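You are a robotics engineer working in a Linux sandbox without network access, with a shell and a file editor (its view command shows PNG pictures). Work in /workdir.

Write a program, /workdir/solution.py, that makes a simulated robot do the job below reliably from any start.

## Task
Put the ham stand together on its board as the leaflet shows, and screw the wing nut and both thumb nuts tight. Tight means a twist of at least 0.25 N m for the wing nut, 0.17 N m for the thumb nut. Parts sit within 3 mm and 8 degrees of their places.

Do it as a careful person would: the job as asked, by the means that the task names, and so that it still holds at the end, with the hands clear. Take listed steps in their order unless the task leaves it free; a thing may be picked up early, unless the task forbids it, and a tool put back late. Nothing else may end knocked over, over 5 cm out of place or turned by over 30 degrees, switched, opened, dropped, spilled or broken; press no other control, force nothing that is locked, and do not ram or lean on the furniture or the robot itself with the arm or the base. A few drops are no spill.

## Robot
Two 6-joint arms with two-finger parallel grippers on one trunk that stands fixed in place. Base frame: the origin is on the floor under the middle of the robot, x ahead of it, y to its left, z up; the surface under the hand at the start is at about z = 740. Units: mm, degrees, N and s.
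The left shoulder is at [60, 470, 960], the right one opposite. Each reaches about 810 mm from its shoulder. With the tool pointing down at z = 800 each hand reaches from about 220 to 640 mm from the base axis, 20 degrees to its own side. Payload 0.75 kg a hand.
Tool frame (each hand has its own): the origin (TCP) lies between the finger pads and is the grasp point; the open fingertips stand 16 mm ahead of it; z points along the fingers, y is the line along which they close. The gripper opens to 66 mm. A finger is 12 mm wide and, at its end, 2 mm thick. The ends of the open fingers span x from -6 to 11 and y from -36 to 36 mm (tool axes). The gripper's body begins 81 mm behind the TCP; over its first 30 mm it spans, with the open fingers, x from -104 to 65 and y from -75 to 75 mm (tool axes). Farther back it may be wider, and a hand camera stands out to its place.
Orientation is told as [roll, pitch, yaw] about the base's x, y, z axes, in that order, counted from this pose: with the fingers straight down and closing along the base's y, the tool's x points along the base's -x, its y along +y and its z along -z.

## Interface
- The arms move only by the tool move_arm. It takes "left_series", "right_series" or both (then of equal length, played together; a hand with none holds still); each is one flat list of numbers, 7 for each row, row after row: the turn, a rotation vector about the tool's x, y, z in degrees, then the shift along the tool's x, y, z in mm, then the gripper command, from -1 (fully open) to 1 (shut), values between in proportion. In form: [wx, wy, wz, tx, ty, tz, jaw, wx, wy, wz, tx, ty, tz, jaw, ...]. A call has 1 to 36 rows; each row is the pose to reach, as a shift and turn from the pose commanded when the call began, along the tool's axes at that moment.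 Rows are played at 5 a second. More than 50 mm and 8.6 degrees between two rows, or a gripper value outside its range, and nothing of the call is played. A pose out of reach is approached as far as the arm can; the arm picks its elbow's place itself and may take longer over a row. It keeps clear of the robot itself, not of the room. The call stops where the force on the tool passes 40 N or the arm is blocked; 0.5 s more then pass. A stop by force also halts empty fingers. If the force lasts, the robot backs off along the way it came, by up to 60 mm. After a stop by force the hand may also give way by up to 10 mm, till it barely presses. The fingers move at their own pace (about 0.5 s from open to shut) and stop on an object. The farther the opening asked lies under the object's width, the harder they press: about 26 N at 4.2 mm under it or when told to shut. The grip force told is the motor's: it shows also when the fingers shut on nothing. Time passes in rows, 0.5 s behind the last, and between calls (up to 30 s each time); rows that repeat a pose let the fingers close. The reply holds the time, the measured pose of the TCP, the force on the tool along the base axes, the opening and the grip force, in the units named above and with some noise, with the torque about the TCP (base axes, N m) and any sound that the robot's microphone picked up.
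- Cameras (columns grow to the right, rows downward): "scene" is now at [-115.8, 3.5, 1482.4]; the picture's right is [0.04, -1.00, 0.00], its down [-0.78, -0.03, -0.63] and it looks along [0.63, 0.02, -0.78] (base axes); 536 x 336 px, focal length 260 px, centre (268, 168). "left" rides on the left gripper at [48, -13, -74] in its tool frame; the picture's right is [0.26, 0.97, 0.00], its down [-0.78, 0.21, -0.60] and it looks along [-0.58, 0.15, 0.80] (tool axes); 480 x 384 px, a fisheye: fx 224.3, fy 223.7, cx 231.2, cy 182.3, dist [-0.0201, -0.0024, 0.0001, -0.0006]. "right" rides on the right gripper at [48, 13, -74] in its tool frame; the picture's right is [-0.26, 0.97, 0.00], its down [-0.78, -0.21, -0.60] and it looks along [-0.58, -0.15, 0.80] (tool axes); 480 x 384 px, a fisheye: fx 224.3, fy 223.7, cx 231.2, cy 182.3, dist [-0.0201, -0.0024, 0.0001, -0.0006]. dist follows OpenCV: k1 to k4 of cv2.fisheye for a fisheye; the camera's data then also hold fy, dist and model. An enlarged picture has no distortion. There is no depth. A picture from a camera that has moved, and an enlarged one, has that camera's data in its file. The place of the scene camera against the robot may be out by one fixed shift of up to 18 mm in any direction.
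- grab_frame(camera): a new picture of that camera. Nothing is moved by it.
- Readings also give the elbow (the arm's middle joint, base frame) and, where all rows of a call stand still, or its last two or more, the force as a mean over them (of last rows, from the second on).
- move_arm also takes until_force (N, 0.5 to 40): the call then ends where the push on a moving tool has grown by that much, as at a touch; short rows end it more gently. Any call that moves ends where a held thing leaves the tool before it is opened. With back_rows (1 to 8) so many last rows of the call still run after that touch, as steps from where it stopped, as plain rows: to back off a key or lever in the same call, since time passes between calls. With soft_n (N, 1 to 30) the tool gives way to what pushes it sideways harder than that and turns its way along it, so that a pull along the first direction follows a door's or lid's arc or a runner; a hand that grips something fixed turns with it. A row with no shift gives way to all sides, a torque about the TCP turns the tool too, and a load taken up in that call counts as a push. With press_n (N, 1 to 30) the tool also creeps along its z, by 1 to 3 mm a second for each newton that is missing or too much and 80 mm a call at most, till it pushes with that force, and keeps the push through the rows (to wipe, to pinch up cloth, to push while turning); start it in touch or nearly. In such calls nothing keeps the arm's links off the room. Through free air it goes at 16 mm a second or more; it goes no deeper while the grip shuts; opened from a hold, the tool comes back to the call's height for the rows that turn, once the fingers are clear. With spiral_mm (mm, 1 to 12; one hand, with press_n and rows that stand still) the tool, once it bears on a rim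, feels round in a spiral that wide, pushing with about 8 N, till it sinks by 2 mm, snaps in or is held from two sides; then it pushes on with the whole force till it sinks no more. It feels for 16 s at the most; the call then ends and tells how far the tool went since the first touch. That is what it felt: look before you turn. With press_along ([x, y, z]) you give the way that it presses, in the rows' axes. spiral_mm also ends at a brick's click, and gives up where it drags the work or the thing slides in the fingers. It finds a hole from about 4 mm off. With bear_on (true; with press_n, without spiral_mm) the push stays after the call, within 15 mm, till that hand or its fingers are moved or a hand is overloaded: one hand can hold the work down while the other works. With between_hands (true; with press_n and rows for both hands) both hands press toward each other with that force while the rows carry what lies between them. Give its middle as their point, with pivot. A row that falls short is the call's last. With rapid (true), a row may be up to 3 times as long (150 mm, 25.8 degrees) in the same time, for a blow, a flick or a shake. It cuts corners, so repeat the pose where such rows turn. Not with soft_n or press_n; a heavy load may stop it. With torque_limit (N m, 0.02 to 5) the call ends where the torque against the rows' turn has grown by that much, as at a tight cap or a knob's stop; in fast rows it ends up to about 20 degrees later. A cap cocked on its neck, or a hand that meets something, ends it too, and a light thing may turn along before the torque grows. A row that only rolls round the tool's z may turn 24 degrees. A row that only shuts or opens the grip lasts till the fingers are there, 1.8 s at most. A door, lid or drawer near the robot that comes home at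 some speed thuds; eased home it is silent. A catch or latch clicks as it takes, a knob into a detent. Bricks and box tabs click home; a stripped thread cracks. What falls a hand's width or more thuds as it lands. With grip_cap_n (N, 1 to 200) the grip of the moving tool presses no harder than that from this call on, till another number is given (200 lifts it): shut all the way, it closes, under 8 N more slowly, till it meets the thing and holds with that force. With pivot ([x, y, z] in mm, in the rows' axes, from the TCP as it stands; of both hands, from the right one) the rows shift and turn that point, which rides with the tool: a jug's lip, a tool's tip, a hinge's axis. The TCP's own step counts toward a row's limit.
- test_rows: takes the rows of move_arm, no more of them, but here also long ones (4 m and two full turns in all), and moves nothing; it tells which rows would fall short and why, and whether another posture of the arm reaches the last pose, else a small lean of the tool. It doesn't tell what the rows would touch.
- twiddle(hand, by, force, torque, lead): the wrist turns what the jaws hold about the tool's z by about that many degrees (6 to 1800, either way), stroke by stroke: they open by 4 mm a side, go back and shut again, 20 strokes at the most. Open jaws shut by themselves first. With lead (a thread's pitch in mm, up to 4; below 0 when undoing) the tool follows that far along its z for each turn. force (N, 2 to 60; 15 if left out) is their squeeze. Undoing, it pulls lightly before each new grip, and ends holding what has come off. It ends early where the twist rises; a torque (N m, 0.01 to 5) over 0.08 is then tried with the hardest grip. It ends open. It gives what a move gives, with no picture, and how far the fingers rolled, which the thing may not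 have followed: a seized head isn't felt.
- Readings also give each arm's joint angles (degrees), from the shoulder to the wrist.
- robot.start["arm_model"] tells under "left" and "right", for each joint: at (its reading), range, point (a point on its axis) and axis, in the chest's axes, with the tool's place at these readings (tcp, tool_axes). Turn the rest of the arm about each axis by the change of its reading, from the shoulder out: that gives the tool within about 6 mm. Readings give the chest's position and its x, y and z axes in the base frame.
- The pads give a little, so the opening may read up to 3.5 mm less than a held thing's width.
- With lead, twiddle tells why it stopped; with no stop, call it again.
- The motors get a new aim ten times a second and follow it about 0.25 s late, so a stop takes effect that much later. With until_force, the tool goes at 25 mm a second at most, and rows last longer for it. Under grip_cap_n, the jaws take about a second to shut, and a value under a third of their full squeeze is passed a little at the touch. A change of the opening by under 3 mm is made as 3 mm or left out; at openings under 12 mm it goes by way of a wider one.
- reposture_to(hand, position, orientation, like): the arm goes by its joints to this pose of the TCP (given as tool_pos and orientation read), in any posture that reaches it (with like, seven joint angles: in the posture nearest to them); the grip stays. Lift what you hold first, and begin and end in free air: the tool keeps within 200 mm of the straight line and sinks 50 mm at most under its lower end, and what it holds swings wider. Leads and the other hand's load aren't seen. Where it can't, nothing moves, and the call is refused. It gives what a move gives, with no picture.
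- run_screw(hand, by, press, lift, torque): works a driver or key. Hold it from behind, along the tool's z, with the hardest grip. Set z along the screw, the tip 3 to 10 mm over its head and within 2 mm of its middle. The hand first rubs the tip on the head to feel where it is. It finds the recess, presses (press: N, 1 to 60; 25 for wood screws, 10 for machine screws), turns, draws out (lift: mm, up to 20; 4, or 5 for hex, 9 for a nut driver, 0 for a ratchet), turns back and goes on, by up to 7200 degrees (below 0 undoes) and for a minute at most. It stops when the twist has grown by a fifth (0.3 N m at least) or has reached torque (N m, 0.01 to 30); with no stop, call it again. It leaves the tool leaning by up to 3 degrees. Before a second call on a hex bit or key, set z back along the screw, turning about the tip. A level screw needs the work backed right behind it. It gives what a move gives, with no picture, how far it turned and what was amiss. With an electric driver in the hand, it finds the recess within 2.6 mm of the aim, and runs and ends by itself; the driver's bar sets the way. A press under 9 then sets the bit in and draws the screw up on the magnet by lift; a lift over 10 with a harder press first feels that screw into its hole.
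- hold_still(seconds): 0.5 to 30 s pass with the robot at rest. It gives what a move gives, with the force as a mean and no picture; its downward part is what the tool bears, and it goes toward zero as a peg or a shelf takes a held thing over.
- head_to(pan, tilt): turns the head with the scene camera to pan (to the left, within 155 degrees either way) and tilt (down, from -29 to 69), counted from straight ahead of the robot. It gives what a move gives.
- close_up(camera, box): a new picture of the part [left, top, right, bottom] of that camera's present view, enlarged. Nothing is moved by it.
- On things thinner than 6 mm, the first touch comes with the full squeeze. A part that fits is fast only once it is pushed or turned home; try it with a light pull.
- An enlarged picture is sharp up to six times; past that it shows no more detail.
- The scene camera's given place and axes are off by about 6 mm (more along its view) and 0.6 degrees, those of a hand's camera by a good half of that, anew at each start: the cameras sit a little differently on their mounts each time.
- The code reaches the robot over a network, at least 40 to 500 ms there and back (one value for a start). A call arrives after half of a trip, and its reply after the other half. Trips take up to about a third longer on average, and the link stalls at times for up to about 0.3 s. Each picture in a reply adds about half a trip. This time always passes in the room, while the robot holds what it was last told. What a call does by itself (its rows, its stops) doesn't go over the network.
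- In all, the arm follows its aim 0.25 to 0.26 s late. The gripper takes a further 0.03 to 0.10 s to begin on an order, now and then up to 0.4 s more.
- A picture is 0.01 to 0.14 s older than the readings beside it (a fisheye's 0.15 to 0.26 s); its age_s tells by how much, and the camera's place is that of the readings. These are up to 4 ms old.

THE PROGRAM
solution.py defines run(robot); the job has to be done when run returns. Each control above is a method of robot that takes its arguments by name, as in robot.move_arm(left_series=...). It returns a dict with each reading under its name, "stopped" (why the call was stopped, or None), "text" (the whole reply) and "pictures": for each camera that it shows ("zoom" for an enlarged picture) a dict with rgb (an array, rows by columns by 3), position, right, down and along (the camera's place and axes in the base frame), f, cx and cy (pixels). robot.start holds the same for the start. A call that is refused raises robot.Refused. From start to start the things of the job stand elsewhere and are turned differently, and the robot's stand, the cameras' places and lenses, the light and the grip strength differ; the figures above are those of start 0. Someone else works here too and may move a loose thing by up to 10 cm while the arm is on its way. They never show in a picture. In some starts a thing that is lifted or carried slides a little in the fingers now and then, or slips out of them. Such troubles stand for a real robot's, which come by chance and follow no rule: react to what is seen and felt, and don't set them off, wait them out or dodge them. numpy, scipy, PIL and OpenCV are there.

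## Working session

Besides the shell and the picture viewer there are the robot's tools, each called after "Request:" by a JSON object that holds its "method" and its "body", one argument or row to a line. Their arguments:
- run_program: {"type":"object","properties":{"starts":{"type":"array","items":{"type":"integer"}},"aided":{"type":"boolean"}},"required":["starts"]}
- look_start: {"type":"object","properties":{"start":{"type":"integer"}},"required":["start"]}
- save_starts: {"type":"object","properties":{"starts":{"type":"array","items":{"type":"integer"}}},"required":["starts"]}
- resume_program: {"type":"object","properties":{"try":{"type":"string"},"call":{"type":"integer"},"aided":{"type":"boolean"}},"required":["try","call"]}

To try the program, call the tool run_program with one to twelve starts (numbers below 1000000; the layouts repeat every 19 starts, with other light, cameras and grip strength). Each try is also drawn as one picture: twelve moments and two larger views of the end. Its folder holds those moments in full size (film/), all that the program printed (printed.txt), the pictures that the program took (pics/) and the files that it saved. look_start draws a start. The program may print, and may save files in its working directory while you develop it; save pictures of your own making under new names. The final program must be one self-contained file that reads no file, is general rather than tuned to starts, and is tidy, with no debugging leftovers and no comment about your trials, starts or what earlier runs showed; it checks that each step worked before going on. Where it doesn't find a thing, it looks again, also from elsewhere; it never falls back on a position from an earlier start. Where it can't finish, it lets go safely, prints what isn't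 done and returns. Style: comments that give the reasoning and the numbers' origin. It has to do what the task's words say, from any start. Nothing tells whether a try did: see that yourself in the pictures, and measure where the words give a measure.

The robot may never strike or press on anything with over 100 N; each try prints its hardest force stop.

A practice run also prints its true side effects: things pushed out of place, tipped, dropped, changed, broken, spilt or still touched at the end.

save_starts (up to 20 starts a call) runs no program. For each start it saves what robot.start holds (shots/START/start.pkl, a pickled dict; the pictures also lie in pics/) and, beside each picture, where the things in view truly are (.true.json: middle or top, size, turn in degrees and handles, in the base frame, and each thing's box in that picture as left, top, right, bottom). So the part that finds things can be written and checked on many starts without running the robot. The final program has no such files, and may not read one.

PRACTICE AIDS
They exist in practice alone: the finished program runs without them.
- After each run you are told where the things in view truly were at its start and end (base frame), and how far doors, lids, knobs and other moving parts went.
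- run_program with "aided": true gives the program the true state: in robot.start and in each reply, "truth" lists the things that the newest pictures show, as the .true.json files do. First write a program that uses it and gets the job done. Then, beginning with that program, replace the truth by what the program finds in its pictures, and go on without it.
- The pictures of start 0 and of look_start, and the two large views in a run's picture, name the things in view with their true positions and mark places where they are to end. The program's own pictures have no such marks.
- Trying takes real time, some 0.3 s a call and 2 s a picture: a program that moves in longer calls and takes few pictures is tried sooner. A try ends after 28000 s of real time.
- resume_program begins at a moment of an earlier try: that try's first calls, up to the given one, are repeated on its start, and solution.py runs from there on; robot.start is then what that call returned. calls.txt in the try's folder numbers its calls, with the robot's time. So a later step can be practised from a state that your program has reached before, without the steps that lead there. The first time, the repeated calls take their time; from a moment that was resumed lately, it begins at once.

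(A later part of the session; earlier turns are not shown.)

```bash
cd /workdir && cat dev/e_hand.py
```

```text
# ---------------------------------------------------------------------------
# The arms. Link lengths and limits are those of robot.start["arm_model"].
# ---------------------------------------------------------------------------
AXES = np.array([(0, 0, 1), (0, 1, 0), (0, 1, 0), (1, 0, 0), (0, 1, 0), (1, 0, 0)], float)
LINKS = np.array([(0, 0, 0), (0, 0, 0), (59.55, 0, 300), (200, 0, 0), (100, 0, 0), (104.7, 0, 0)])
FLANGE_TO_TCP = pose((95.05, 0, 0), rot((0, 90 * DEG, 0)))
UPPER_ARM, FOREARM, WRIST_TO_TCP = norm(LINKS[2]), 300.0, 199.75
# Kept off the stops, off the stretched elbow (-79) and off the straight wrist (0).
LOWEST, HIGHEST = np.radians([(-120, -95, -62, -150, 12, -170), (120, 64, 82, 150, 120, 170)])
DOWN = np.diag([-1.0, 1.0, -1.0])   # the tool's axes at orientation [0, 0, 0]
FULL_OPENING, FINGERTIP = 66.0, 15.6
PAD_X = 3.5     # the middle of the fingertips lies so far off the tool's z axis
# Measured by moving each joint to and fro: it stops short of its aim by FRICTION
# and hangs beyond it by SAG.
FRICTION = np.radians([0.28, 0.58, 0.38, 0.13, 0.1, 0.27])
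SAG = np.radians([0.0, 0.35, 0.1, 0.0, 0.1, 0.0])
WIND_BACK = np.radians([0.6, 0.8, 0.7, 0.8, 0.8, 1.2])     # enough to take up each joint's slack
JOINT_PACE = np.radians([3.5, 3.5, 3.5, 6, 6, 7])          # in one row of a free move


def chain(shoulder, q):
    """The frames of the six links, then the tool's."""
    frames = [pose(shoulder)]
    for axis, link, angle in zip(AXES, LINKS, q):
        frames.append(frames[-1] @ pose(link, rot(axis * angle)))
    return frames[1:] + [frames[-1] @ FLANGE_TO_TCP]


def joint_angles(shoulder, T):
    """The joint angles for a tool pose, elbow up. Out of reach gives the stretched arm."""
    wrist = T[:3, 3] - WRIST_TO_TCP * T[:3, 2] - shoulder
    d, offset = norm(wrist), np.arctan2(LINKS[2, 0], LINKS[2, 2])
    at_shoulder = np.arccos(np.clip((UPPER_ARM ** 2 + d ** 2 - FOREARM ** 2) / (2 * UPPER_ARM * d), -1, 1))
    at_elbow = np.arccos(np.clip((UPPER_ARM ** 2 + FOREARM ** 2 - d ** 2) / (2 * UPPER_ARM * FOREARM), -1, 1))
    q0 = np.arctan2(wrist[1], wrist[0])
    q1 = np.pi / 2 - np.arctan2(wrist[2], norm(wrist[:2])) - at_shoulder - offset
    q2 = np.pi / 2 + offset - at_elbow
    M = (rot(UP * q0) @ rot((0, q1 + q2, 0))).T @ T[:3, :3] @ FLANGE_TO_TCP[:3, :3].T
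    return np.array([q0, q1, q2, np.arctan2(M[1, 0], -M[2, 0]), np.arccos(np.clip(M[0, 0], -1, 1)),
                     np.arctan2(M[0, 1], M[0, 2])])


def joint_margin(q):
    return min((q - LOWEST).min(), (HIGHEST - q).min())


def joint_line(start, goal, fineness=1):
    n = int(fineness * (abs(goal - start) / JOINT_PACE).max()) + 1
    return [start + (goal - start) * (k + 1) / n for k in range(n)]


def between(A, B, share):
    return pose(A[:3, 3] + share * (B[:3, 3] - A[:3, 3]), A[:3, :3] @ rot(share * rotvec(inv(A) @ B)))


def gap(A, B):
    """Distance in mm and angle in degrees between two poses."""
    return norm(A[:3, 3] - B[:3, 3]), norm(rotvec(inv(A) @ B)) / DEG


def finger_corners(opening, side, depths):
    """A finger is a wedge; these slopes were fitted to its outline in the hand's camera."""
    return [(x, side * (opening / 2 + y), FINGERTIP - d)
            for d in depths for x in (-1.3 - 0.34 * d, 9.0 + 0.185 * d) for y in (0.088 * d - 0.06, 1.21 + 0.467 * d)]


def fingertips_shape(opening):
    s = Shape()
    for side in (-1, 1):
        corners = finger_corners(opening, side, (0, 24))
        s.solid(corners)
        for a, b in ((0, 2), (2, 3), (0, 4), (3, 7)):   # the edges of its outline
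            s.line(corners[a], corners[b], 0.15)
    return s


# The gripper's body as boxes in the tool's axes: rail, hand camera, bracket, motor.
GRIPPER_BOXES = (((-34, 34), (-75, 75), (-120, -81)), ((34, 62), (-26, 26), (-125, -62)),
                 ((-104, -34), (-28, 28), (-150, -81)), ((-30, 30), (-30, 30), (-200, -120)))


def gripper_shape(opening):
    s = Shape()
    for side in (-1, 1):
        s.solid(finger_corners(opening, side, (0, 55)))
        s.box((-18, 18), side * (opening / 2 + np.array([0, 28])), (-81, FINGERTIP - 55))
    for box in GRIPPER_BOXES[:1] + GRIPPER_BOXES[2:]:
        s.box(*box)
    return s


class Trouble(Exception):
    """A step didn't work out; it may on another try."""


class Stopped(Trouble):
    """A move ended early: the arm met something, or lost what it held."""


class Hand:
    """An arm as a frame of the belief. Its states are the errors of its joint readings:
    a fixed offset, a give under its own weight, and a rest that changes as it moves."""
    OFFSET = np.radians([0.7, 0.9, 0.9, 2.0, 2.0, 3.5])
    GIVE = np.radians([0.4, 0.4])
    REST = np.radians([0.1, 0.1, 0.12, 0.25, 0.25, 0.3])

    def __init__(self, robot, belief, side):
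        self.robot, self.side, self.sign = robot, side, 1 if side == "left" else -1
        start = robot.start
        self.shoulder = np.add(start["chest position"], start["arm_model"][side]["point"][1])
        self.value, self.q, self.known_pose = np.zeros(14), None, (None, None)
        belief.enrol(self, np.r_[self.OFFSET, self.GIVE, self.REST])
        self.read(start)
        self.aim, self.way = self.reading, np.zeros(6)
        self.opening, self.held = FULL_OPENING, None
        self.mount = inv(self.reading) @ camera_pose(start["pictures"][side])
        self.camera = Frame(belief, self.mount, spread(2.5, 3.4, 0.35, 0.35), parent=self)
        self.fingers = Frame(belief, np.eye(4), np.zeros(6), parent=self)
        self.lens = View(start["pictures"][side], self.camera)

    def nudge(self, d):
        self.value = self.value + d

    def error_basis(self, q):
        """How the joints' errors follow from the states; the give goes with each lever."""
        fore = np.cos(q[1] + q[2])
        levers = np.zeros((6, 2))
        levers[1, 0], levers[2, 1] = 0.6 * fore + 0.8 * np.sin(q[1] + 0.2), fore
        return np.c_[np.eye(6), levers, np.eye(6)]

    @property
    def true_q(self):
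        return self.q + self.error_basis(self.q) @ self.value

    @property
    def T(self):
        key = (self.q.tobytes(), self.value.tobytes())
        if key != self.known_pose[0]:
            self.known_pose = key, chain(self.shoulder, self.true_q)[-1]
        return self.known_pose[1]

    def jacobian(self):
        frames = chain(self.shoulder, self.true_q)
        turns = np.array([F[:3, :3] @ axis for F, axis in zip(frames, AXES)])
        twists = np.c_[np.cross([F[:3, 3] for F in frames[:6]], turns), turns].T
        J = np.zeros((6, len(self.belief.cov)))
        J[:, self.at] = twists @ self.error_basis(self.q)
        return J

    def joints_for(self, T):
        """What the joints will read when the tool truly is at T."""
        q = joint_angles(self.shoulder, T)
        return q - self.error_basis(q) @ self.value

    def read(self, reply):
        turn = Rotation.from_euler("xyz", reply[self.side + "_orientation"], degrees=True).as_matrix()
        self.width = reply[self.side + "_grip_width"]
        self.take_reading(pose(reply[self.side + "_tool_pos"], turn @ DOWN))

    def take_reading(self, T):
        q = joint_angles(self.shoulder, T)
        if self.q is not None:      # the rest is new after a move of some 30 degrees
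            keep = np.exp(-(abs(q - self.q) + 0.3 * abs(q - self.q).max()) / (30 * DEG))
            self.belief.fade(self.at[8:], keep, self.REST * np.sqrt(1 - keep ** 2))
            self.value = np.r_[self.value[:8], self.value[8:] * keep]
        self.reading, self.q = T, q

    def bodies(self):
        """What of this arm may hide things from a camera."""
        frames, forearm = chain(self.shoulder, self.true_q), Shape()
        forearm.box((-30, 320), (-32, 32), (-32, 32))
        return [Body(self.T, gripper_shape(self.width), 1.5), Body(frames[2], forearm, 5.0)]

    # --- Motion. The robot doesn't tell its aim, so it is tracked here. ---
    def aims_along(self, path):
        """Aims that lead each joint by its friction, in the way that it moves."""
        aims, last = [], self.q
        for q in path:
            moving = abs(q - last) > 0.1 * DEG
            self.way, last = np.where(moving, np.sign(q - last), self.way), np.where(moving, q, last)
            aims.append(chain(self.shoulder, q + self.way * FRICTION - SAG)[-1])
        return aims

    def rows_through(self, aims, pace):
        """Fill in rows so that none is longer than pace mm or pace / 5 degrees."""
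        rows, last = [], self.aim
        for aim in aims:
            mm, degrees = gap(last, aim)
            n = int(max(mm / pace, degrees / min(8.0, 1 + pace / 5))) + 1
            rows += [between(last, aim, (k + 1) / n) for k in range(n)]
            last = aim
        return rows

    def series(self, rows):
        jaw = 1 - 2 * self.opening / FULL_OPENING
        steps = [inv(self.aim) @ row for row in rows]
        return [float(x) for D in steps for x in (*rotvec(D) / DEG, *D[:3, 3], jaw)]

    def anchor(self, share=1.0):
        """At rest in free air the aim leads the reading by the friction: let the tracked aim
        agree with that. Whatever a move fell short by is thus made up for in the next."""
        self.aim = between(self.aim, chain(self.shoulder, self.q + self.way * FRICTION - SAG)[-1], share)

    def play(self, aims, pace=30.0, **options):
        return play_together({self: aims}, pace, **options)

    def grip(self, opening):
        self.opening = float(np.clip(opening, 0, FULL_OPENING))
        self.play([self.aim] * 2)

    def follow(self, way):
        """Go through these true joint angles, halting at each so as not to cut the corner."""
        path = [q for a, b in zip(way, way[1:]) for q in joint_line(a, b) + [b]]
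        self.play(self.aims_along([q - self.error_basis(q) @ self.value for q in path + path[-1:]]), 48.0)
        self.anchor()

    def line(self, start, goal, step):
        n = int(max(gap(start, goal)[0] / step, gap(start, goal)[1] / 5)) + 1
        return [self.joints_for(between(start, goal, (k + 1) / n)) for k in range(n)]

    def glide(self, goal, pace=15.0, start=None, **options):
        """Move the tool along a straight line."""
        path = self.line(self.T if start is None else start, goal, 0.9 * pace)
        return self.play(self.aims_along(path), pace, **options)

    def sink(self, depth, pace, **options):
        """Lower the aim straight down. No joint is led anew, so none jumps sideways."""
        return self.play([shifted(self.aim, UP * -depth)], pace, **options)

    def lift(self, height):
        self.glide(shifted(self.T, UP * height), 8.0)
        self.anchor()

    def arrive(self, goal, rise=0.0, tolerance=0.6, tries=4):
        """Come down to a pose exactly, from rise mm above it.

        Friction leaves a plain move some millimetres off, but the same approach repeats to
        half a millimetre if every joint comes from the same side. So the joints are wound
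        back, the approach is rehearsed, and what it missed by is added to the next."""
        top, target = shifted(goal, UP * rise), self.joints_for(goal)
        way = np.where(self.joints_for(shifted(goal, UP * -1)) >= target, 1.0, -1.0)
        for _ in range(tries):
            over = self.joints_for(top)
            path = self.line(self.T, top, 12)[:-1] if gap(self.T, top)[0] > 12 else []
            path += [over - way * WIND_BACK * share for share in (1, 1, 0.67, 0.33, 0)]
            aims = self.aims_along(path + (self.line(top, goal, 6) if rise else []))
            self.play(aims + aims[-1:], 20.0)
            miss = self.miss(goal)
            self.anchor(1.0 if miss > 2 else 0.5)   # half of a small miss is mere scatter
            note("arrive", self.side, (self.T[:3, 3] - goal[:3, 3]).round(1), round(gap(self.T, goal)[1], 2), level=2)  # DEV
            if miss < tolerance:
                break
        return miss

    def miss(self, goal):
        """How far the fingertips, or the underside of what they hold, are off their place."""
        point = self.held.value[:3, 3] if self.held else UP * FINGERTIP
        return norm((carry(self.T, point) - carry(goal, point)) * (1, 1, 0.6)) + 0.2 * gap(self.T, goal)[1]


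def play_together(aims, pace, **options):
    """Play the hands' aims, in as many calls as it takes. Returns the last reply."""
    rows = {hand: hand.rows_through(poses, pace) for hand, poses in aims.items()}
    count = max(map(len, rows.values()))
    rows = {hand: r + r[-1:] * (count - len(r)) for hand, r in rows.items()}
    done = 0
    while done < count:
        n = 1   # a call has 36 rows at most, and its turns must stay under a half turn
        while n < min(36, count - done) and all(gap(h.aim, r[done + n])[1] < 165 for h, r in rows.items()):
            n += 1
        series = {hand.side + "_series": hand.series(r[done:done + n]) for hand, r in rows.items()}
        reply = next(iter(aims)).robot.move_arm(**series, **options)
        done += n
        for hand, r in rows.items():
            hand.read(reply)
            hand.aim = r[done - 1]
            if reply["stopped"]:
                hand.way = np.zeros(6)
                hand.anchor()
        if reply["stopped"]:
            raise Stopped(reply["stopped"])
    return reply
```

```bash
cd /workdir && cat dev/f_plan.py dev/g_layout.py
```

```text
# ---------------------------------------------------------------------------
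# Keeping clear: points on the arm against the solids of everything else
# ---------------------------------------------------------------------------
def points_on_box(xs, ys, zs, step):
    axes = [np.linspace(min(a), max(a), int(abs(a[1] - a[0]) / step) + 2) for a in (xs, ys, zs)]
    points = np.array(list(itertools.product(*axes)))
    return points[((points == points.min(0)) | (points == points.max(0))).any(1)]


@functools.lru_cache(maxsize=64)
def points_on_shape(shape, step):
    """Points along every line between two corners of each solid."""
    points = []
    for corners in shape.corners:
        for a, b in itertools.combinations(corners, 2):
            points += list(np.linspace(a, b, int(norm(a - b) / step) + 2))
    points = np.array(points)
    return points[np.unique((points / (0.7 * step)).round(), axis=0, return_index=True)[1]]


BODY_POINTS = np.vstack([points_on_box(*box, 18) for box in GRIPPER_BOXES])


def gripper_spheres(opening):
    """Centres in the tool's axes and radii. The body keeps 6 mm more room than the fingers."""
    fingers = np.vstack([finger_corners(opening, side, (0, 4, 9, 15, 22, 30, 40, 50, 62, 75)) for side in (-1, 1)])
    fingers[:, 0] = np.clip(fingers[:, 0], -18, 18)
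    fingers[:, 1] = np.clip(fingers[:, 1], -opening / 2 - 28, opening / 2 + 28)
    fingers = np.vstack([fingers, fingers * (0, 1, 1) + (PAD_X, 0, 0)])
    return np.vstack([fingers, BODY_POINTS]), np.r_[np.zeros(len(fingers)), np.full(len(BODY_POINTS), 6.0)]


def robot_body(shoulder):
    """The table, the robot's deck and the arm's own foot, measured in the scene picture."""
    s = Shape()
    s.box((-500, 1500), (-1500, 1500), (0, TABLE_Z))
    s.box((-500, 150), (-700, 700), (0, 835))
    s.post(*shoulder[:2], (835, 900), 100, slack=0)
    s.post(*shoulder[:2], (900, 1020), 65, slack=0)
    return Body(np.eye(4), s)


class Room:
    """What one arm, with this opening and this load, has to keep clear of."""

    def __init__(self, hand, bodies, opening, load=None):
        self.hand = hand
        self.points, self.radii = gripper_spheres(opening)
        if load is not None:
            self.points, self.radii = np.vstack([self.points, load]), np.r_[self.radii, np.zeros(len(load))]
        self.solids = []
        for body in [robot_body(hand.shoulder)] + list(bodies):
            for planes, corners in zip(body.shape.solids, body.shape.corners):
                corners = carry(body.T, corners)
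                self.solids.append((planes @ inv(body.T), corners.min(0), corners.max(0)))
        self.low, self.high = (np.array([s[k] for s in self.solids]) for k in (1, 2))

    def gaps(self, q, within=30.0):
        """The room left toward each solid that is near, at these true joint angles."""
        frames = chain(self.hand.shoulder, q)
        forearm = carry(frames[2], np.outer(np.arange(50, 301, 25), (1, 0, 0)))
        points = np.vstack([carry(frames[-1], self.points), forearm])
        radii = np.r_[self.radii, np.full(len(forearm), 40.0)]
        near = (self.low < points.max(0) + 40 + within).all(1) & (self.high > points.min(0) - 40 - within).all(1)
        gaps = [within]
        for k in np.flatnonzero(near):
            planes, low, high = self.solids[k]
            outside = norm(np.maximum(0, np.maximum(low - points, points - high))) - radii
            some = outside < within
            if some.any():
                by_planes = (points[some] @ planes[:, :3].T + planes[:, 3]).max(1) - radii[some]
                gaps.append(np.where(outside[some] + radii[some] > 0, np.maximum(by_planes, outside[some]), by_planes).min())
        return np.array(gaps)

    def crowding(self, T, rise):
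        """The cost of coming down to a tool pose from rise mm above it; infinite on a touch."""
        cost = 0.0
        for lift in np.linspace(0, rise, int(rise / 35) + 2):
            gaps = self.gaps(joint_angles(self.hand.shoulder, shifted(T, UP * lift)), within=15.0)
            if gaps.min() < 0.7:
                return np.inf
            cost = max(cost, (6 / (gaps + 1) - 6 / 16).sum())
        return cost

    def route(self, start, goal, margin=18.0):
        """Joint angles from start to goal by way of raised and drawn-in poses, or None."""
        shoulder, nodes = self.hand.shoulder, [start, goal]
        for q in (start, goal):
            T = chain(shoulder, q)[-1]
            inward = (shoulder - T[:3, 3]) * (1, 1, 0)
            for share, z in itertools.product((0, 0.2, 0.45), (T[2, 3] + 30, T[2, 3] + 80, 980, 1060, 1140)):
                if z > T[2, 3] - 40:
                    nodes.append(joint_angles(shoulder, shifted(T, inward * share + UP * (z - T[2, 3]))))
        nodes = nodes[:2] + [q for q in nodes[2:] if joint_margin(q) > 0 and self.gaps(q).min() > margin]
        at_ends = [self.gaps(q).min() for q in (start, goal)]
        cost = norm((np.array(nodes)[:, None] - nodes) * (3, 3, 2, 1, 1, 0.5)) + 0.15
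        cost[1], cost[:, 0] = np.inf, np.inf
        clear = set()

        def is_clear(a, b):
            path = joint_line(nodes[a], nodes[b], 1.6)
            for k in sorted(range(len(path)), key=lambda k: k % 4):
                # Next to a tight end the way need be no wider than it is there.
                needed = min(margin, *(room - 1 + abs(path[k] - q).max() / DEG for room, q in zip(at_ends, (start, goal))))
                if self.gaps(path[k], margin + 1).min() < needed:
                    return False
            return True

        while True:
            total, before = dijkstra(np.where(np.isinf(cost), 0, cost), indices=0, return_predecessors=True)
            if np.isinf(total[1]):
                return None
            way = [1]
            while way[0]:
                way.insert(0, before[way[0]])
            for edge in zip(way, way[1:]):
                if edge not in clear and not is_clear(*edge):
                    cost[edge] = np.inf
                    break
                clear.add(edge)
            else:
                return [nodes[k] for k in way]


# ---------------------------------------------------------------------------
# Grips. The jaws always close level; the tool may lean about that line.
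# ---------------------------------------------------------------------------
HOVER = 12.0            # a part is aimed from so far above what it is to meet
LOOK_HEIGHT = 30.0      # the hand looks at a thing from so far above the end of its way


class Grip:
    def __init__(self, point, closing, width, lean, beyond, top, cost=0.0, pad_x=PAD_X):
        """The pads meet the part at point, with the fingertips so far beyond it.
        There the part reaches up to top."""
        R = rot(UP * (closing - 90) * DEG) @ DOWN @ rot((0, lean * DEG, 0))
        self.contact = np.array([pad_x, 0, FINGERTIP - beyond])
        self.pose = pose(np.array(point) - R @ self.contact, R)
        self.width, self.lean = width, lean
        self.opening = min(FULL_OPENING, max(width + 14, 30))
        self.rise = top + 8 - carry(self.pose, UP * FINGERTIP)[2]   # lifts the fingers clear of the part
        # A positive lean puts the hand's camera on top, where it sees what lies below.
        self.cost = cost + abs(lean) / (25 if lean > 0 else 12)

    def dearer(self, by):
        twin = copy.copy(self)
        twin.cost += by
        return twin


def grips(points, closings, width, leans, beyond, top, **more):
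    return [Grip(p, c, width, lean, beyond, top, **more) for p in points for c in closings for lean in leans]


ALONG, ACROSS, ALL_ROUND = (0, 180), (90, 270), range(0, 360, 15)
SLIGHT, STEEP = (0, 12, -12, 24, -24, 36), (0, 15, 30, 45, 55, 65, 75, -20, -40)
GRIPS = {
    CRADLE: grips([(0, 21, 16), (0, -21, 16)], ALONG, 44, SLIGHT, 8, 34)
    + grips([(31, 0, 7), (-31, 0, 7)], ACROSS, 24, SLIGHT, 4, 20, cost=1.0),
    DISH: grips([(0, 0, 19)], ALL_ROUND, 58, SLIGHT, 9, 20),
    UPRIGHT: grips([(0, 0, 122)], ACROSS, 40, STEEP, 14, 152) + grips([(0, 0, 122)], ALONG, 50, STEEP, 14, 152, cost=0.5),
    ARM: grips([(0, 0, 11)], ACROSS, 40, SLIGHT, 8, 20),
    WING_NUT: grips([(0, 0, 7)], ACROSS, 17, SLIGHT, 4.5, 20, pad_x=2.0)
    + grips([(0, 0, 13)], ALONG, 41, SLIGHT, 7, 20, cost=1.0),
    YOKE: grips([(0, 36, 64), (0, -36, 64)], (70, 90, 110, 250, 270, 290), 11, STEEP, 10, 104)
    + grips([(0, 0, 23)], ALONG, 15, [0], 3, 30),
    BAR: grips([(0, 0, 7)], ACROSS, 20, SLIGHT, 4.5, 12),
    THUMB_NUT: grips([(0, 0, 7)], ALL_ROUND, 24, SLIGHT, 4.5, 12, pad_x=2.0),
}
# The board is drawn along by the foot of its rod and by a pin.
ROD_GRIPS = grips([(ROD_X, 0, 62)], ALL_ROUND, 8, (45, 55, 65, -45, -55), 17, 70)
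PIN_GRIPS = grips([(PINS_X - 35, 0, 35), (PINS_X + 35, 0, 35)], ALL_ROUND, 8, (0, 15, 30), 5.5, 42)


def turned_variants(kind, T):
    """All poses in which the part looks as it does at T."""
    period = kind.period or 30 * DEG
    return [T @ flat(yaw=k * period) for k in range(round(2 * np.pi / period))]


def strain(hand, T, rise):
    """The cost of the postures at a tool pose and rise mm above it; infinite out of reach."""
    margin = min(joint_margin(joint_angles(hand.shoulder, shifted(T, UP * lift))) for lift in (0, rise))
    return np.inf if margin < 0 else max(0.0, 1 - margin / (20 * DEG)) * 2


class Transfer:
    """A hand and a grip that take a thing from one pose to another."""

    def __init__(self, cost, hand, grip, target):
        self.cost, self.hand, self.grip, self.target = cost, hand, grip, target


def plan_transfer(hands, shape, choices, source, targets, lift, bodies):
    """The cheapest Transfer to one of the targets, coming down from lift mm above; or None."""
    options = []
    for hand in hands:
        if max(norm(T[:3, 3] - hand.shoulder) for T in (source, targets[0])) > 950:
            continue
        for grip in choices:
            first = grip.cost + strain(hand, source @ grip.pose, grip.rise + LOOK_HEIGHT)
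            if first < np.inf:
                options += [Transfer(first + strain(hand, T @ grip.pose, max(lift, grip.rise)), hand, grip, T)
                            for T in targets]
    best, rooms, at_source = None, {}, {}

    def crowding(option, T, rise):
        hand, grip = option.hand, option.grip
        key = hand, grip.opening, id(T)
        if key not in rooms:
            rooms[key] = Room(hand, bodies + [Body(T, shape)], grip.opening)
        return rooms[key].crowding(T @ grip.pose, rise)

    for option in sorted(options, key=lambda o: o.cost):
        limit = best.cost if best else np.inf
        if option.cost + 1.0 >= limit:      # the ground under the fingertips alone costs that much
            break
        key = option.hand, option.grip
        if key not in at_source:
            at_source[key] = crowding(option, source, option.grip.rise + LOOK_HEIGHT)
        option.cost += at_source[key]
        if option.cost < limit:
            option.cost += crowding(option, option.target, option.grip.rise)
            best = option if option.cost < limit else best
    return best


def vantage(room, point, distance, bearing=0.0):
    """A tool pose from which the hand's camera sees a point from above and from about
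    this distance; bearing turns the line of sight from the arm's own direction."""
    hand, options = room.hand, []
    ahead = np.arctan2(*(point - hand.shoulder)[1::-1])
    for turn, lean, stretch in itertools.product((0, -25, 25), (0, 15, 30, 45), (1, 1.3, 1.7, 2.2)):
        R = rot(UP * (ahead + (bearing + turn) * DEG)) @ DOWN @ rot((0, -lean * DEG, 0))
        # The point shows above the fingers in the picture, where they hide nothing.
        T = pose(point - R @ (hand.mount[:3, 3] + stretch * distance * np.array([-0.2, 0, 0.98])), R)
        options.append((strain(hand, T, 0) + abs(turn) / 25 + lean / 30 + 3 * (stretch - 1), T))
    for cost, T in sorted(options, key=lambda o: o[0]):
        if cost < np.inf and room.gaps(joint_angles(hand.shoulder, T), 46).min() > 45:
            return T
    return None


# ---------------------------------------------------------------------------
# Who takes what where. The thumb nuts are turned with an upright tool 260 mm over
# the table, which a hand can do only within about 510 mm of its shoulder. So the
# board is first drawn near one hand, and parts that it couldn't reach later are
# passed over to its side.
# ---------------------------------------------------------------------------
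class Seat:
    """A part's place on the finished stand, in the board's axes. It goes onto base,
    whose pins or rim it meets entry mm above that place."""

    def __init__(self, base, x, y, z, yaw, entry):
        self.base, self.T, self.entry = base, flat(x, y, BOARD_TOP + z, yaw * DEG), entry


class Layout:
    def __init__(self, table, hands):
        self.table, self.hands = table, hands
        t = table
        self.seats = {      # in the leaflet's order
            t.cradle: Seat(t.board, PINS_X, 0, 0, 0, 15.7),
            t.dish: Seat(t.board, RING_X, 0, 0, 0, 6.3),
            t.upright: Seat(t.board, ROD_X, 0, 0, 0, 182),
            t.arm: Seat(t.board, ROD_X + 15, 0, 140, 0, 42),
            t.wing_nut: Seat(t.board, ROD_X, 0, 160, 0, 22),
            t.yoke: Seat(t.arm, SOCKET_X, 0, 142, 0, 18),
            t.bar: Seat(t.yoke, SOCKET_X, 0, 222, 90, 24),
            t.nuts[0]: Seat(t.yoke, SOCKET_X, 36, 234, 0, 12),
            t.nuts[1]: Seat(t.yoke, SOCKET_X, -36, 234, 0, 12),
        }
        self.way = []       # the poses that the board is still to go through

    def seat_pose(self, thing):
        """The place of a part, taken from what it goes onto as that really stands."""
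        base = self.seats[thing].base
        on_base = inv(self.seats[base].T) if base in self.seats else np.eye(4)
        return base.T @ on_base @ self.seats[thing].T

    def bodies(self, *without):
        return [t for t in self.table.known if t not in without] + self.table.clutter

    def nearest_hand(self, T):
        return min(self.hands, key=lambda h: norm(h.shoulder - T[:3, 3]))

    def plan_step(self, thing, source):
        """The Transfer of a part to its seat, in the room as it will be at its turn."""
        board = self.table.board
        order = list(self.seats)
        earlier, at = order[:order.index(thing)], self.way[-1] if self.way else board.T
        bodies = self.bodies(thing, board, *earlier) + [Body(at, board.shape)]
        bodies += [Body(at @ self.seats[t].T, t.shape) for t in earlier]
        choices = [g for g in GRIPS[thing.kind] if g.lean == 0 or thing.kind not in (WING_NUT, THUMB_NUT)]
        return plan_transfer(self.hands, thing.shape, choices, source, turned_variants(thing.kind, at @ self.seats[thing].T),
                             self.seats[thing].entry + HOVER, bodies)

    def is_free(self, thing, T, room, later):
        """Whether a thing at T leaves room to all others; later: to the board on its way too."""
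        points = carry(T, points_on_shape(thing.shape, 15))
        bodies = [b for b in self.bodies(thing) if b not in self.table.trays]
        if later:
            bodies += [Body(B, self.table.board.shape) for B in self.board_sweep(self.way)]
        return all(b.shape.distance(carry(inv(b.T), points)).min() > room for b in bodies)

    def is_ready(self, thing):
        """Whether a part may stay where it is until its turn."""
        points = carry(thing.T, points_on_shape(thing.shape, 15))
        swept = any(self.table.board.shape.distance(carry(inv(B), points)).min() < 6
                    for B in self.board_sweep(self.way)[1:])
        return not swept and self.plan_step(thing, thing.T) is not None

    def spots(self, thing, cost, later):
        """Free poses for a thing, the cheapest first, no two close together."""
        places = self.table.free_places(min(thing.kind.radius, 40) + 8)
        tried = []
        for place in places[np.argsort(cost(places))]:
            if len(tried) < 12 and all(norm(place - other) > 35 for other in tried):
                for yaw in (0, np.pi / 2) if thing.kind.period else (0,):
                    T = flat(*place, yaw)
                    if self.table.is_level(carry(T, np.vstack(thing.shape.corners))) and self.is_free(thing, T, 25, later):
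                        tried.append(place)
                        yield T

    def plan_hop(self, thing):
        """The next Transfer on a part's way to a place from which it can go to its seat."""
        def move_to(T):
            return plan_transfer(self.hands, thing.shape, GRIPS[thing.kind], thing.T, turned_variants(thing.kind, T),
                                 HOVER, self.bodies(thing))

        def distance(places, hand):
            return norm((places - hand.shoulder)[..., :2])

        at = self.way[-1] if self.way else self.table.board.T
        taker, giver = self.nearest_hand(at @ self.seats[thing].T), self.nearest_hand(thing.T)
        for T in self.spots(thing, lambda p: abs(distance(p, taker) - 340) + 0.2 * abs(p[:, 1] - taker.shoulder[1]), True):
            if distance(thing.T[:3, 3], taker) < 620 and self.plan_step(thing, T):
                transfer = move_to(T)
                if transfer:
                    return transfer
        for T in self.spots(thing, lambda p: np.maximum(distance(p, taker), distance(p, giver)) + abs(p[:, 0] - 300), False):
            transfer = move_to(T)
            if transfer:
                return transfer
        return None

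    def board_sweep(self, way):
        poses = [self.table.board.T]
        for goal in way:
            poses += [between(poses[-1], goal, share) for share in (0.2, 0.4, 0.6, 0.8, 1.0)]
        return poses

    def board_cost(self, x, y, yaw):
        """How awkward the rest of the job is with the board at these poses (arrays)."""
        def at(bx, by):
            return np.stack([x + bx * np.cos(yaw) - by * np.sin(yaw), y + bx * np.sin(yaw) + by * np.cos(yaw)], -1)

        def beyond(value, limit, scale):
            return (np.maximum(0, value - limit) / scale) ** 2

        t = self.table
        studs = np.min([np.maximum(*(norm(at(SOCKET_X, k) - h.shoulder[:2]) for k in (-36, 36))) for h in self.hands], 0)
        yoke = norm(at(SOCKET_X, 0) - self.nearest_hand(t.yoke.T).shoulder[:2])
        rod = norm(at(ROD_X, 0) - self.nearest_hand(t.upright.T).shoulder[:2])
        front = np.min([at(a, b)[..., 0] for a in (-220, 220) for b in (-75, 75)], 0)
        return (beyond(studs, 480, 12) + beyond(yoke, 640, 35) + beyond(rod, 680, 35)
                + beyond(-front, -t.edge - 8, 12) + beyond(-front, -205, 12))

    def plan_board(self, passable=()):
        """Choose where the board goes, and a way there past all but the passable things."""
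        board = self.table.board
        now = np.array([*board.T[:2, 3], yaw_of(board.T)])
        steps = np.mgrid[-300:41:8, -160:161:8, -40:41:4].reshape(3, -1).T * (1, 1, DEG)
        cost = self.board_cost(*(now + steps).T) + norm(steps * (1, 1, 300)) / 150
        self.way = []
        if self.board_cost(*now) < 2:
            return
        points = np.vstack([carry(b.T, points_on_shape(b.shape, 12)) for b in self.bodies(board, *passable)])
        points = points[points[:, 2] < TABLE_Z + 30]

        def room(T):
            return (abs(carry(inv(T), points)[:, :2]) - (220, 75)).max(1).min()

        needed = min(8.0, room(board.T) - 1)
        for step in steps[np.argsort(cost)]:
            goal = flat(*now[:2] + step[:2], TABLE_Z, now[2] + step[2])
            if room(goal) > 10:
                for turned in (None, 1, 0):     # straight there, or first toward the robot
                    way = [goal] if turned is None else [flat(goal[0, 3], now[1], TABLE_Z, now[2] + turned * step[2]), goal]
                    if all(room(T) > needed for T in self.board_sweep(way)):
                        self.way = way
                        return

    def plan_drag(self):
        """The two hands' Transfers for the next leg of the board's way, or None.
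        A pin creeps along the pads under a steady pull, so the jaws close along its way."""
        board, goal = self.table.board, self.way[0]
        rod_hand, pair = self.nearest_hand(board.T @ flat(ROD_X)), []
        for hand in self.hands:
            x, choices = (ROD_X, ROD_GRIPS) if hand is rod_hand else (PINS_X, PIN_GRIPS)
            way = carry(inv(board.T) @ goal, (x, 0, 0)) - (x, 0, 0)
            choices = [g.dearer(12 * (1 - abs(g.pose[:3, 1] @ way) / norm(way))) for g in choices]
            pair.append(plan_transfer([hand], board.shape, choices, board.T, [goal], 0, self.bodies(board)))
        return pair if all(pair) else None
```

```bash
cd /workdir && cat dev/h_eyes.py dev/i_job.py
```

```text
# ---------------------------------------------------------------------------
# Looking: enlarged pictures of just what matters, fitted into the belief
# ---------------------------------------------------------------------------
class Eyes:
    """Takes the pictures. Like a Hand it has a side, a camera and a lens: the scene camera's."""
    side = "scene"

    def __init__(self, robot, table, hands):
        self.robot, self.table, self.hands, self.belief = robot, table, hands, table.belief
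        robot.head_to(pan=0, tilt=52)
        picture = robot.grab_frame(camera="scene")["pictures"]["scene"]
        self.camera = Frame(self.belief, camera_pose(picture), spread(12, 12, 0.6, 0.6))
        self.lens = View(picture, self.camera)

    def enlarge(self, source, low, high):
        box = np.r_[np.maximum(np.floor(low), 0), np.minimum(np.ceil(high), source.lens.size)]
        picture = self.robot.close_up(camera=source.side, box=[int(x) for x in box])["pictures"]["zoom"]
        if source is not self:      # the picture tells the newest reading of the arm
            source.take_reading(camera_pose(picture) @ inv(source.mount))
        return picture

    def survey(self):
        """The whole table, stitched from six enlarged pictures."""
        whole = self.robot.grab_frame(camera="scene")["pictures"]["scene"]
        grid = table_grid(20).reshape(-1, 3)
        uv = np.clip(self.lens.project(np.vstack([grid, grid[grid[:, 0] < 580] + 170 * UP])), 0, self.lens.size)
        us, vs = (np.linspace(uv[:, k].min(), uv[:, k].max(), n + 1) for k, n in ((0, 3), (1, 2)))
        tiles = [self.enlarge(self, (us[i] - 2, vs[j] - 2), (us[i + 1] + 2, vs[j + 1] + 2))
                 for i in range(3) for j in range(2)]
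        return View(stitch(whole, tiles), self.camera)

    def zoom(self, source, points, margin):
        """A view of these points with so many mm about them, or None if they are out of sight."""
        lens = source.lens
        uv = lens.project(np.reshape(points, (-1, 1, 3)) + margin * np.vstack([np.eye(3), -np.eye(3)])).reshape(-1, 2)
        if lens.contains(uv).mean() < 0.2:
            return None
        uv = np.clip(uv, 0, lens.size)
        shape = lens.size if source is self else np.full(2, lens.size.min())
        size = shape * np.clip((np.ptp(uv, axis=0) / shape).max(), 1 / 6, 1)    # sharp up to six times
        low = np.clip((uv.min(0) + uv.max(0) - size) / 2, 0, lens.size - size)
        return View(self.enlarge(source, low, low + size), source.camera)

    def blockers(self):
        return self.table.known + [body for hand in self.hands for body in hand.bodies()]

    def see(self, view, things, least=0.55, blockers=None):
        """Learn from a view if it shows the things where the belief allows them to be."""
        if view is None:
            return False
        before = self.belief.save()
        was = [t.T for t in things]  # DEV
        sightings = fit_edges(self.belief, [view], things, blockers or self.blockers())
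        counts = [len(s.points) for s in sightings]
        support = np.average([s.support for s in sightings], weights=counts) if sum(counts) >= 15 else 0.0
        record(self, view, things, sightings, support, was, before)  # DEV
        if support < least:
            self.belief.restore(before)
        return support >= least

    def insist(self, view, things, sigmas, about=None):
        """See the things, allowing the first to have moved by each sigma in turn."""
        for sigma in sigmas:
            before = self.belief.save()
            things[0].loosen(sigma, about)
            if self.see(view, things):
                return True
            self.belief.restore(before)
        return False

    def outline(self, thing):
        return carry(thing.T, np.vstack(thing.shape.corners))

    def look_at(self, source, thing):
        """Whether a loose thing is still about where it was; if so, its pose is sharpened."""
        margin = 8 + 3 * thing.doubt(source.camera, thing.middle)
        turn = bool(thing.kind.period)
        return self.insist(self.zoom(source, self.outline(thing), margin), [thing],
                           [spread(0.3, 0.05, 0.05, 0.5 * turn), spread(4, 1, 2, 10 * turn)])

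    def learn_mount(self, hand):
        """Find where the hand's camera sits against the fingers, from a narrow and a wide opening."""
        for opening in (60, 20, 60):
            hand.grip(opening)
            hand.fingers.shape, hand.fingers.name = fingertips_shape(hand.width), "fingers"
            points = carry(hand.T, np.vstack(hand.fingers.shape.corners))
            view = self.zoom(hand, points, 2 + 3 * hand.fingers.doubt(hand.camera, hand.T[:3, 3]))
            self.see(view, [hand.fingers], 0.7, [hand.fingers])
        return hand.fingers.doubt(hand.camera, hand.T[:3, 3]) < 0.7


# ---------------------------------------------------------------------------
# The job
# ---------------------------------------------------------------------------
class Job:
    def __init__(self, robot):
        self.robot, self.belief = robot, Belief()
        self.hands = [Hand(robot, self.belief, side) for side in ("left", "right")]
        self.table = Table(self.belief)
        self.layout = Layout(self.table, self.hands)
        self.eyes = Eyes(robot, self.table, self.hands)
        self.stand = [self.table.board]     # the board and what is on it so far

    # --- Getting about ---
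    def other(self, hand):
        return self.hands[hand is self.hands[0]]

    def room(self, hand):
        load = carry(hand.held.value, points_on_shape(hand.held.shape, 12)) if hand.held else None
        bodies = self.layout.bodies(hand.held) + self.other(hand).bodies()
        return Room(hand, bodies, max(hand.width, hand.opening), load)

    def travel(self, hand, goal):
        room, target = self.room(hand), joint_angles(hand.shoulder, goal)
        way = room.route(hand.true_q, target) or room.route(hand.true_q, target, 6.0)
        if way is None:
            raise Trouble(f"the {hand.side} hand finds no free way")
        note("travel", hand.side, goal[:3, 3].round(), "via", len(way) - 2, level=2)  # DEV
        hand.follow(way)

    def park(self, hand):
        """Out of the other hand's way and of the scene camera's view."""
        goal = pose((250, 560 * hand.sign, 1100), DOWN)
        if gap(hand.T, goal)[0] > 50:
            self.travel(hand, goal)

    # --- Finding ---
    def get_bearings(self):
        table = self.table
        unknown = Shape()
        unknown.box((150, 900), (-700, 700), (TABLE_Z, TABLE_Z + ROD_TOP + 10))     # all that the table may hold
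        table.clutter = [Body(np.eye(4), unknown)]
        for hand in self.hands:
            self.park(hand)
        view = self.eyes.survey()
        tints = table.tints(view)
        for thing in table.things:
            table.find(view, thing, tints)
        table.map_ground(view, tints)
        for hand in self.hands:
            self.introduce(hand)
        table.map_ground(view, tints)
        note("ground", table.edge, "board", table.board.T[:3, 3].round(1), yaw_of(table.board.T) / DEG)  # DEV

    def introduce(self, hand):
        """Let a hand learn its camera's mount and, from the board, its joints' errors."""
        board = self.table.board
        ends = [carry(board.T, (x, 0, BOARD_TOP)) for x in (-110, 90)]
        point = min(ends, key=lambda p: norm(p - hand.shoulder))
        for bearing in (-35, 35):
            goal = vantage(self.room(hand), point, 240, bearing)
            if goal is not None:
                self.travel(hand, goal)
                self.eyes.see(self.eyes.zoom(hand, point, 170), [board])
                if hand.fingers.doubt(hand.camera, hand.T[:3, 3]) > 0.7:
                    self.eyes.learn_mount(hand)
        self.park(hand)

    # --- Taking and setting down ---
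    def close_in(self, hand, thing, grip, look):
        """Bring the open fingers about a thing, guided by look(), and shut them."""
        hand.arrive(shifted(thing.T @ grip.pose, UP * grip.rise), 10, tolerance=2.5, tries=2)
        for attempt in range(4):
            if not look() and attempt == 0:
                raise Trouble(f"the {thing.name} is out of sight")
            if hand.miss(thing.T @ grip.pose) < 1.3:
                break
            hand.arrive(thing.T @ grip.pose, grip.rise, tolerance=0.9, tries=3)
        note("grasp", thing.name, "miss", carry(inv(hand.T) @ thing.T @ grip.pose, grip.contact) - grip.contact, gap(hand.T, thing.T @ grip.pose)[1], level=2)  # DEV
        hand.grip(0)
        note("width", hand.width, "of", grip.width, level=2)  # DEV
        if not -5 < hand.width - grip.width < 2.5:
            raise Trouble(f"the grip on the {thing.name} failed")

    def fetch(self, thing, plan):
        """Take up a thing with the hand and the grip that plan() chooses; returns that Transfer."""
        transfer = plan()
        if transfer is None:
            raise Trouble(f"no hand can take the {thing.name}")
        hand, grip = transfer.hand, transfer.grip
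        note("fetch", thing.name, hand.side, "lean", grip.lean, "w", grip.width, "cost", round(transfer.cost, 1), thing.T[:3, 3].round(), "to", transfer.target[:3, 3].round())  # DEV
        self.park(self.other(hand))
        hand.opening = grip.opening
        self.travel(hand, shifted(thing.T @ grip.pose, UP * (grip.rise + LOOK_HEIGHT)))
        if not self.eyes.look_at(hand, thing):
            raise Trouble(f"the {thing.name} is out of sight")
        self.close_in(hand, thing, grip, lambda: self.eyes.look_at(hand, thing))
        # The jaws centre the thing and square it up; along the pads it stays where it was.
        contact = pose(grip.contact)
        off = inv(hand.T @ contact) @ thing.T @ grip.pose @ contact
        off = pose(off[:3, 3] * (1, 0, 1), rot(rotvec(off) * (0, 1, 0)))
        thing.put(contact @ off @ inv(grip.pose @ contact), np.zeros(6), hand)
        thing.loosen(np.r_[1.0, 0.4, 1.0, np.radians([1.2, 1.5, 1.2])], contact)
        hand.held, hand.contact = thing, contact
        hand.lift(35)
        self.check_load(hand, self.eyes.zoom(hand, self.eyes.outline(thing), 10))
        return transfer

    def check_load(self, hand, view):
        """See how the held thing lies; it can slide along the pads and turn between them."""
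        sigmas = [np.r_[mm, 0.05 * mm, mm, np.radians([0.2, 1.5, 0.3]) * mm] for mm in (0.5, 4.0)]
        if not self.eyes.insist(view, [hand.held], sigmas, hand.contact):
            raise Trouble(f"the {hand.held.name} isn't in the hand as it should be")
        note("in hand", carry(hand.held.value, (0, 0, 0)).round(1), level=3)  # DEV

    def let_go(self, hand, grip, parent=None):
        thing, hand.held = hand.held, None
        thing.ride(parent)
        thing.loosen(spread(1.0, 0.7, 1.0, 1.5 * bool(thing.kind.period)))
        hand.grip(grip.opening)
        hand.lift(grip.rise + 15)
        return thing

    def set_down(self, transfer):
        hand, thing = transfer.hand, transfer.hand.held

        def tool_at(height):
            return shifted(transfer.target, UP * height) @ inv(thing.value)

        self.travel(hand, tool_at(35))
        self.check_load(hand, self.eyes.zoom(hand, self.eyes.outline(thing), 10))
        hand.arrive(tool_at(10), 12, tolerance=3, tries=2)
        self.touch_down(hand, thing.T[2, 3] - transfer.target[2, 3])
        self.let_go(hand, transfer.grip)
        rest = thing.T
        thing.put(flat(*rest[:2, 3], transfer.target[2, 3], yaw_of(rest)), np.zeros(6))
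        thing.loosen(spread(6, 0.4, 0.2, 4 * bool(thing.kind.period)))
        if not self.eyes.look_at(hand, thing):
            raise Trouble(f"the {thing.name} isn't where it was put")

    def touch_down(self, hand, height):
        """Lower the hand by about height, until it trails its aim by 3.5 mm: a push of some 5 N."""
        start, aimed = hand.T[2, 3], 0.0
        for step in [height + 3.0] + [3.0] * 6:
            hand.sink(step, 4.0)
            aimed += step
            note("touch", aimed, start - hand.T[2, 3], level=2)  # DEV
            if aimed - (start - hand.T[2, 3]) > 3.5:
                return
        raise Trouble("nothing met the hand on its way down")

    def hop(self, thing):
        self.set_down(self.fetch(thing, lambda: self.layout.plan_hop(thing)))

    def drag_board(self):
        board, layout = self.table.board, self.layout
        pair = layout.plan_drag()
        if pair is None:
            raise Trouble("the board can't be taken")
        note("drag", [(t.grip.lean, round(float(t.cost), 1)) for t in pair], layout.way[0][:3, 3].round(), yaw_of(layout.way[0]) / DEG)  # DEV
        for transfer in pair:
            hand, grip = transfer.hand, transfer.grip
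            hand.opening = grip.opening
            self.travel(hand, shifted(board.T @ grip.pose, UP * (grip.rise + LOOK_HEIGHT)))
            self.look_at_stand(hand, carry(board.T @ grip.pose, grip.contact), 120)
            self.close_in(hand, board, grip, lambda: self.look_at_stand(hand, carry(board.T @ grip.pose, grip.contact), 70))
        holds = {hand: inv(board.T) @ hand.T for hand in self.hands}
        poses = [between(board.T, layout.way[0], share) for share in np.linspace(0, 1, 17)[1:]]
        try:
            play_together({hand: hand.aims_along([hand.joints_for(T @ hold) for T in poses])
                           for hand, hold in holds.items()}, 16.0)
            layout.way.pop(0)
        except Stopped:
            pass    # a pin got away: what is left of this leg is done with a new grip
        # The board now lies where the two grips have got to.
        was, now = (np.array([T[:3, 3] for T in ends]) for ends in (holds.values(), [h.T for h in self.hands]))
        turn = flat(yaw=np.arctan2(*(now[1] - now[0])[1::-1]) - np.arctan2(*(was[1] - was[0])[1::-1]))
        board.value = shifted(turn, np.r_[(now - carry(turn, was)).mean(0)[:2], TABLE_Z])
        board.loosen(spread(7, 0.2, 0.05, 2))
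        for transfer in pair:
            hand = transfer.hand
            hand.glide(hand.T)      # ease the pull off before letting go
            hand.grip(transfer.grip.opening)
        for transfer in pair:
            transfer.hand.lift(35)
            self.look_at_stand(transfer.hand, carry(board.T @ transfer.grip.pose, transfer.grip.contact), 120)
        self.look_at_stand(self.eyes, board.T[:3, 3], 230)
        note("dragged", board.T[:3, 3], yaw_of(board.T) / DEG)  # DEV

    # --- Putting parts on the stand ---
    def look_at_stand(self, source, point, radius):
        return self.see_stand(self.eyes.zoom(source, point, radius))

    def see_stand(self, view):
        """The board slides under a light touch, and takes all that is on it along."""
        return self.eyes.insist(view, self.stand, [spread(0.2, 0.02, 0.01, 0.05), spread(5, 0.2, 0.05, 2)])

    def line_up(self, hand, thing, tool_at):
        """Bring the held part to rest 3 mm over its pins, true to well under their taper."""
        seat = self.layout.seats[thing]
        for attempt in range(7):
            mouth = carry(self.layout.seat_pose(thing), UP * seat.entry)
            below = carry(self.layout.seat_pose(thing), UP * min(0, seat.entry - 50))
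            points = np.vstack([self.eyes.outline(thing), mouth, below])
            view = self.eyes.zoom(hand, points, 35)
            self.check_load(hand, view)
            if not self.see_stand(view):
                raise Trouble("the stand is out of sight")
            self.eyes.see(self.eyes.zoom(self.eyes, points, 20), [thing] + self.stand)
            miss = hand.miss(tool_at(seat.entry + 3))
            note("line up", thing.name, (thing.T[:3, 3] - mouth).round(2), "miss", round(miss, 2), "doubt", thing.doubt(seat.base, mouth), level=2)  # DEV
            if miss < 0.7 + 0.1 * attempt:
                return
            hand.arrive(tool_at(seat.entry + 3), HOVER - 3, tolerance=0.5)

    def height(self, thing):
        """How far a part is over its place."""
        return (inv(self.layout.seat_pose(thing)) @ thing.T)[2, 3]

    def tool_for(self, thing, height):
        return self.layout.seat_pose(thing) @ pose(UP * height) @ inv(thing.value)

    def bring(self, thing):
        """Fetch a part and hold it over its seat."""
        transfer = self.fetch(thing, lambda: self.layout.plan_step(thing, thing.T))
        thing.turn(-yaw_of(inv(self.table.board.T @ self.layout.seats[thing].T) @ transfer.target))
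        self.travel(transfer.hand, self.tool_for(thing, self.layout.seats[thing].entry + HOVER))
        return transfer

    def slide_on(self, hand, thing):
        seat, tool_at = self.layout.seats[thing], functools.partial(self.tool_for, thing)
        for _ in range(4):
            self.line_up(hand, thing, tool_at)
            hand.sink(self.height(thing) - seat.entry + 8, 3.0)
            note("entered", thing.name, (inv(self.layout.seat_pose(thing)) @ thing.T)[:3, 3], "of", seat.entry, level=2)  # DEV
            if self.height(thing) < seat.entry - 3.5:
                break
            hand.lift(HOVER)
        else:
            raise Trouble(f"the {thing.name} doesn't go on")
        if self.height(thing) > 12:
            hand.sink(self.height(thing) - 8, 7.0)
            note("lowered", thing.name, (inv(self.layout.seat_pose(thing)) @ thing.T)[:3, 3], level=2)  # DEV
        self.touch_down(hand, max(0.0, self.height(thing)))
        note("down", thing.name, (inv(self.layout.seat_pose(thing)) @ thing.T)[:3, 3].round(2), level=2)  # DEV

    def fit(self, thing):
        transfer = self.bring(thing)
        hand = transfer.hand
        self.slide_on(hand, thing)
        self.let_go(hand, transfer.grip, self.table.board)
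        self.stand.append(thing)
        self.see_stand(self.eyes.zoom(hand, self.eyes.outline(thing), 35))
        self.see_stand(self.eyes.zoom(self.eyes, self.eyes.outline(thing), 35))
        off = inv(self.table.board.T @ self.layout.seats[thing].T) @ thing.T
        note("fitted", thing.name, off[:3, 3].round(2), (rotvec(off) / DEG).round(2))  # DEV

    def arrange(self):
        table, layout = self.table, self.layout
        layout.plan_board([table.bar, table.wing_nut, *table.nuts])
        for thing in layout.seats:
            for _ in range(3):
                if not layout.is_ready(thing):
                    self.hop(thing)


def run(robot):
    pass
```

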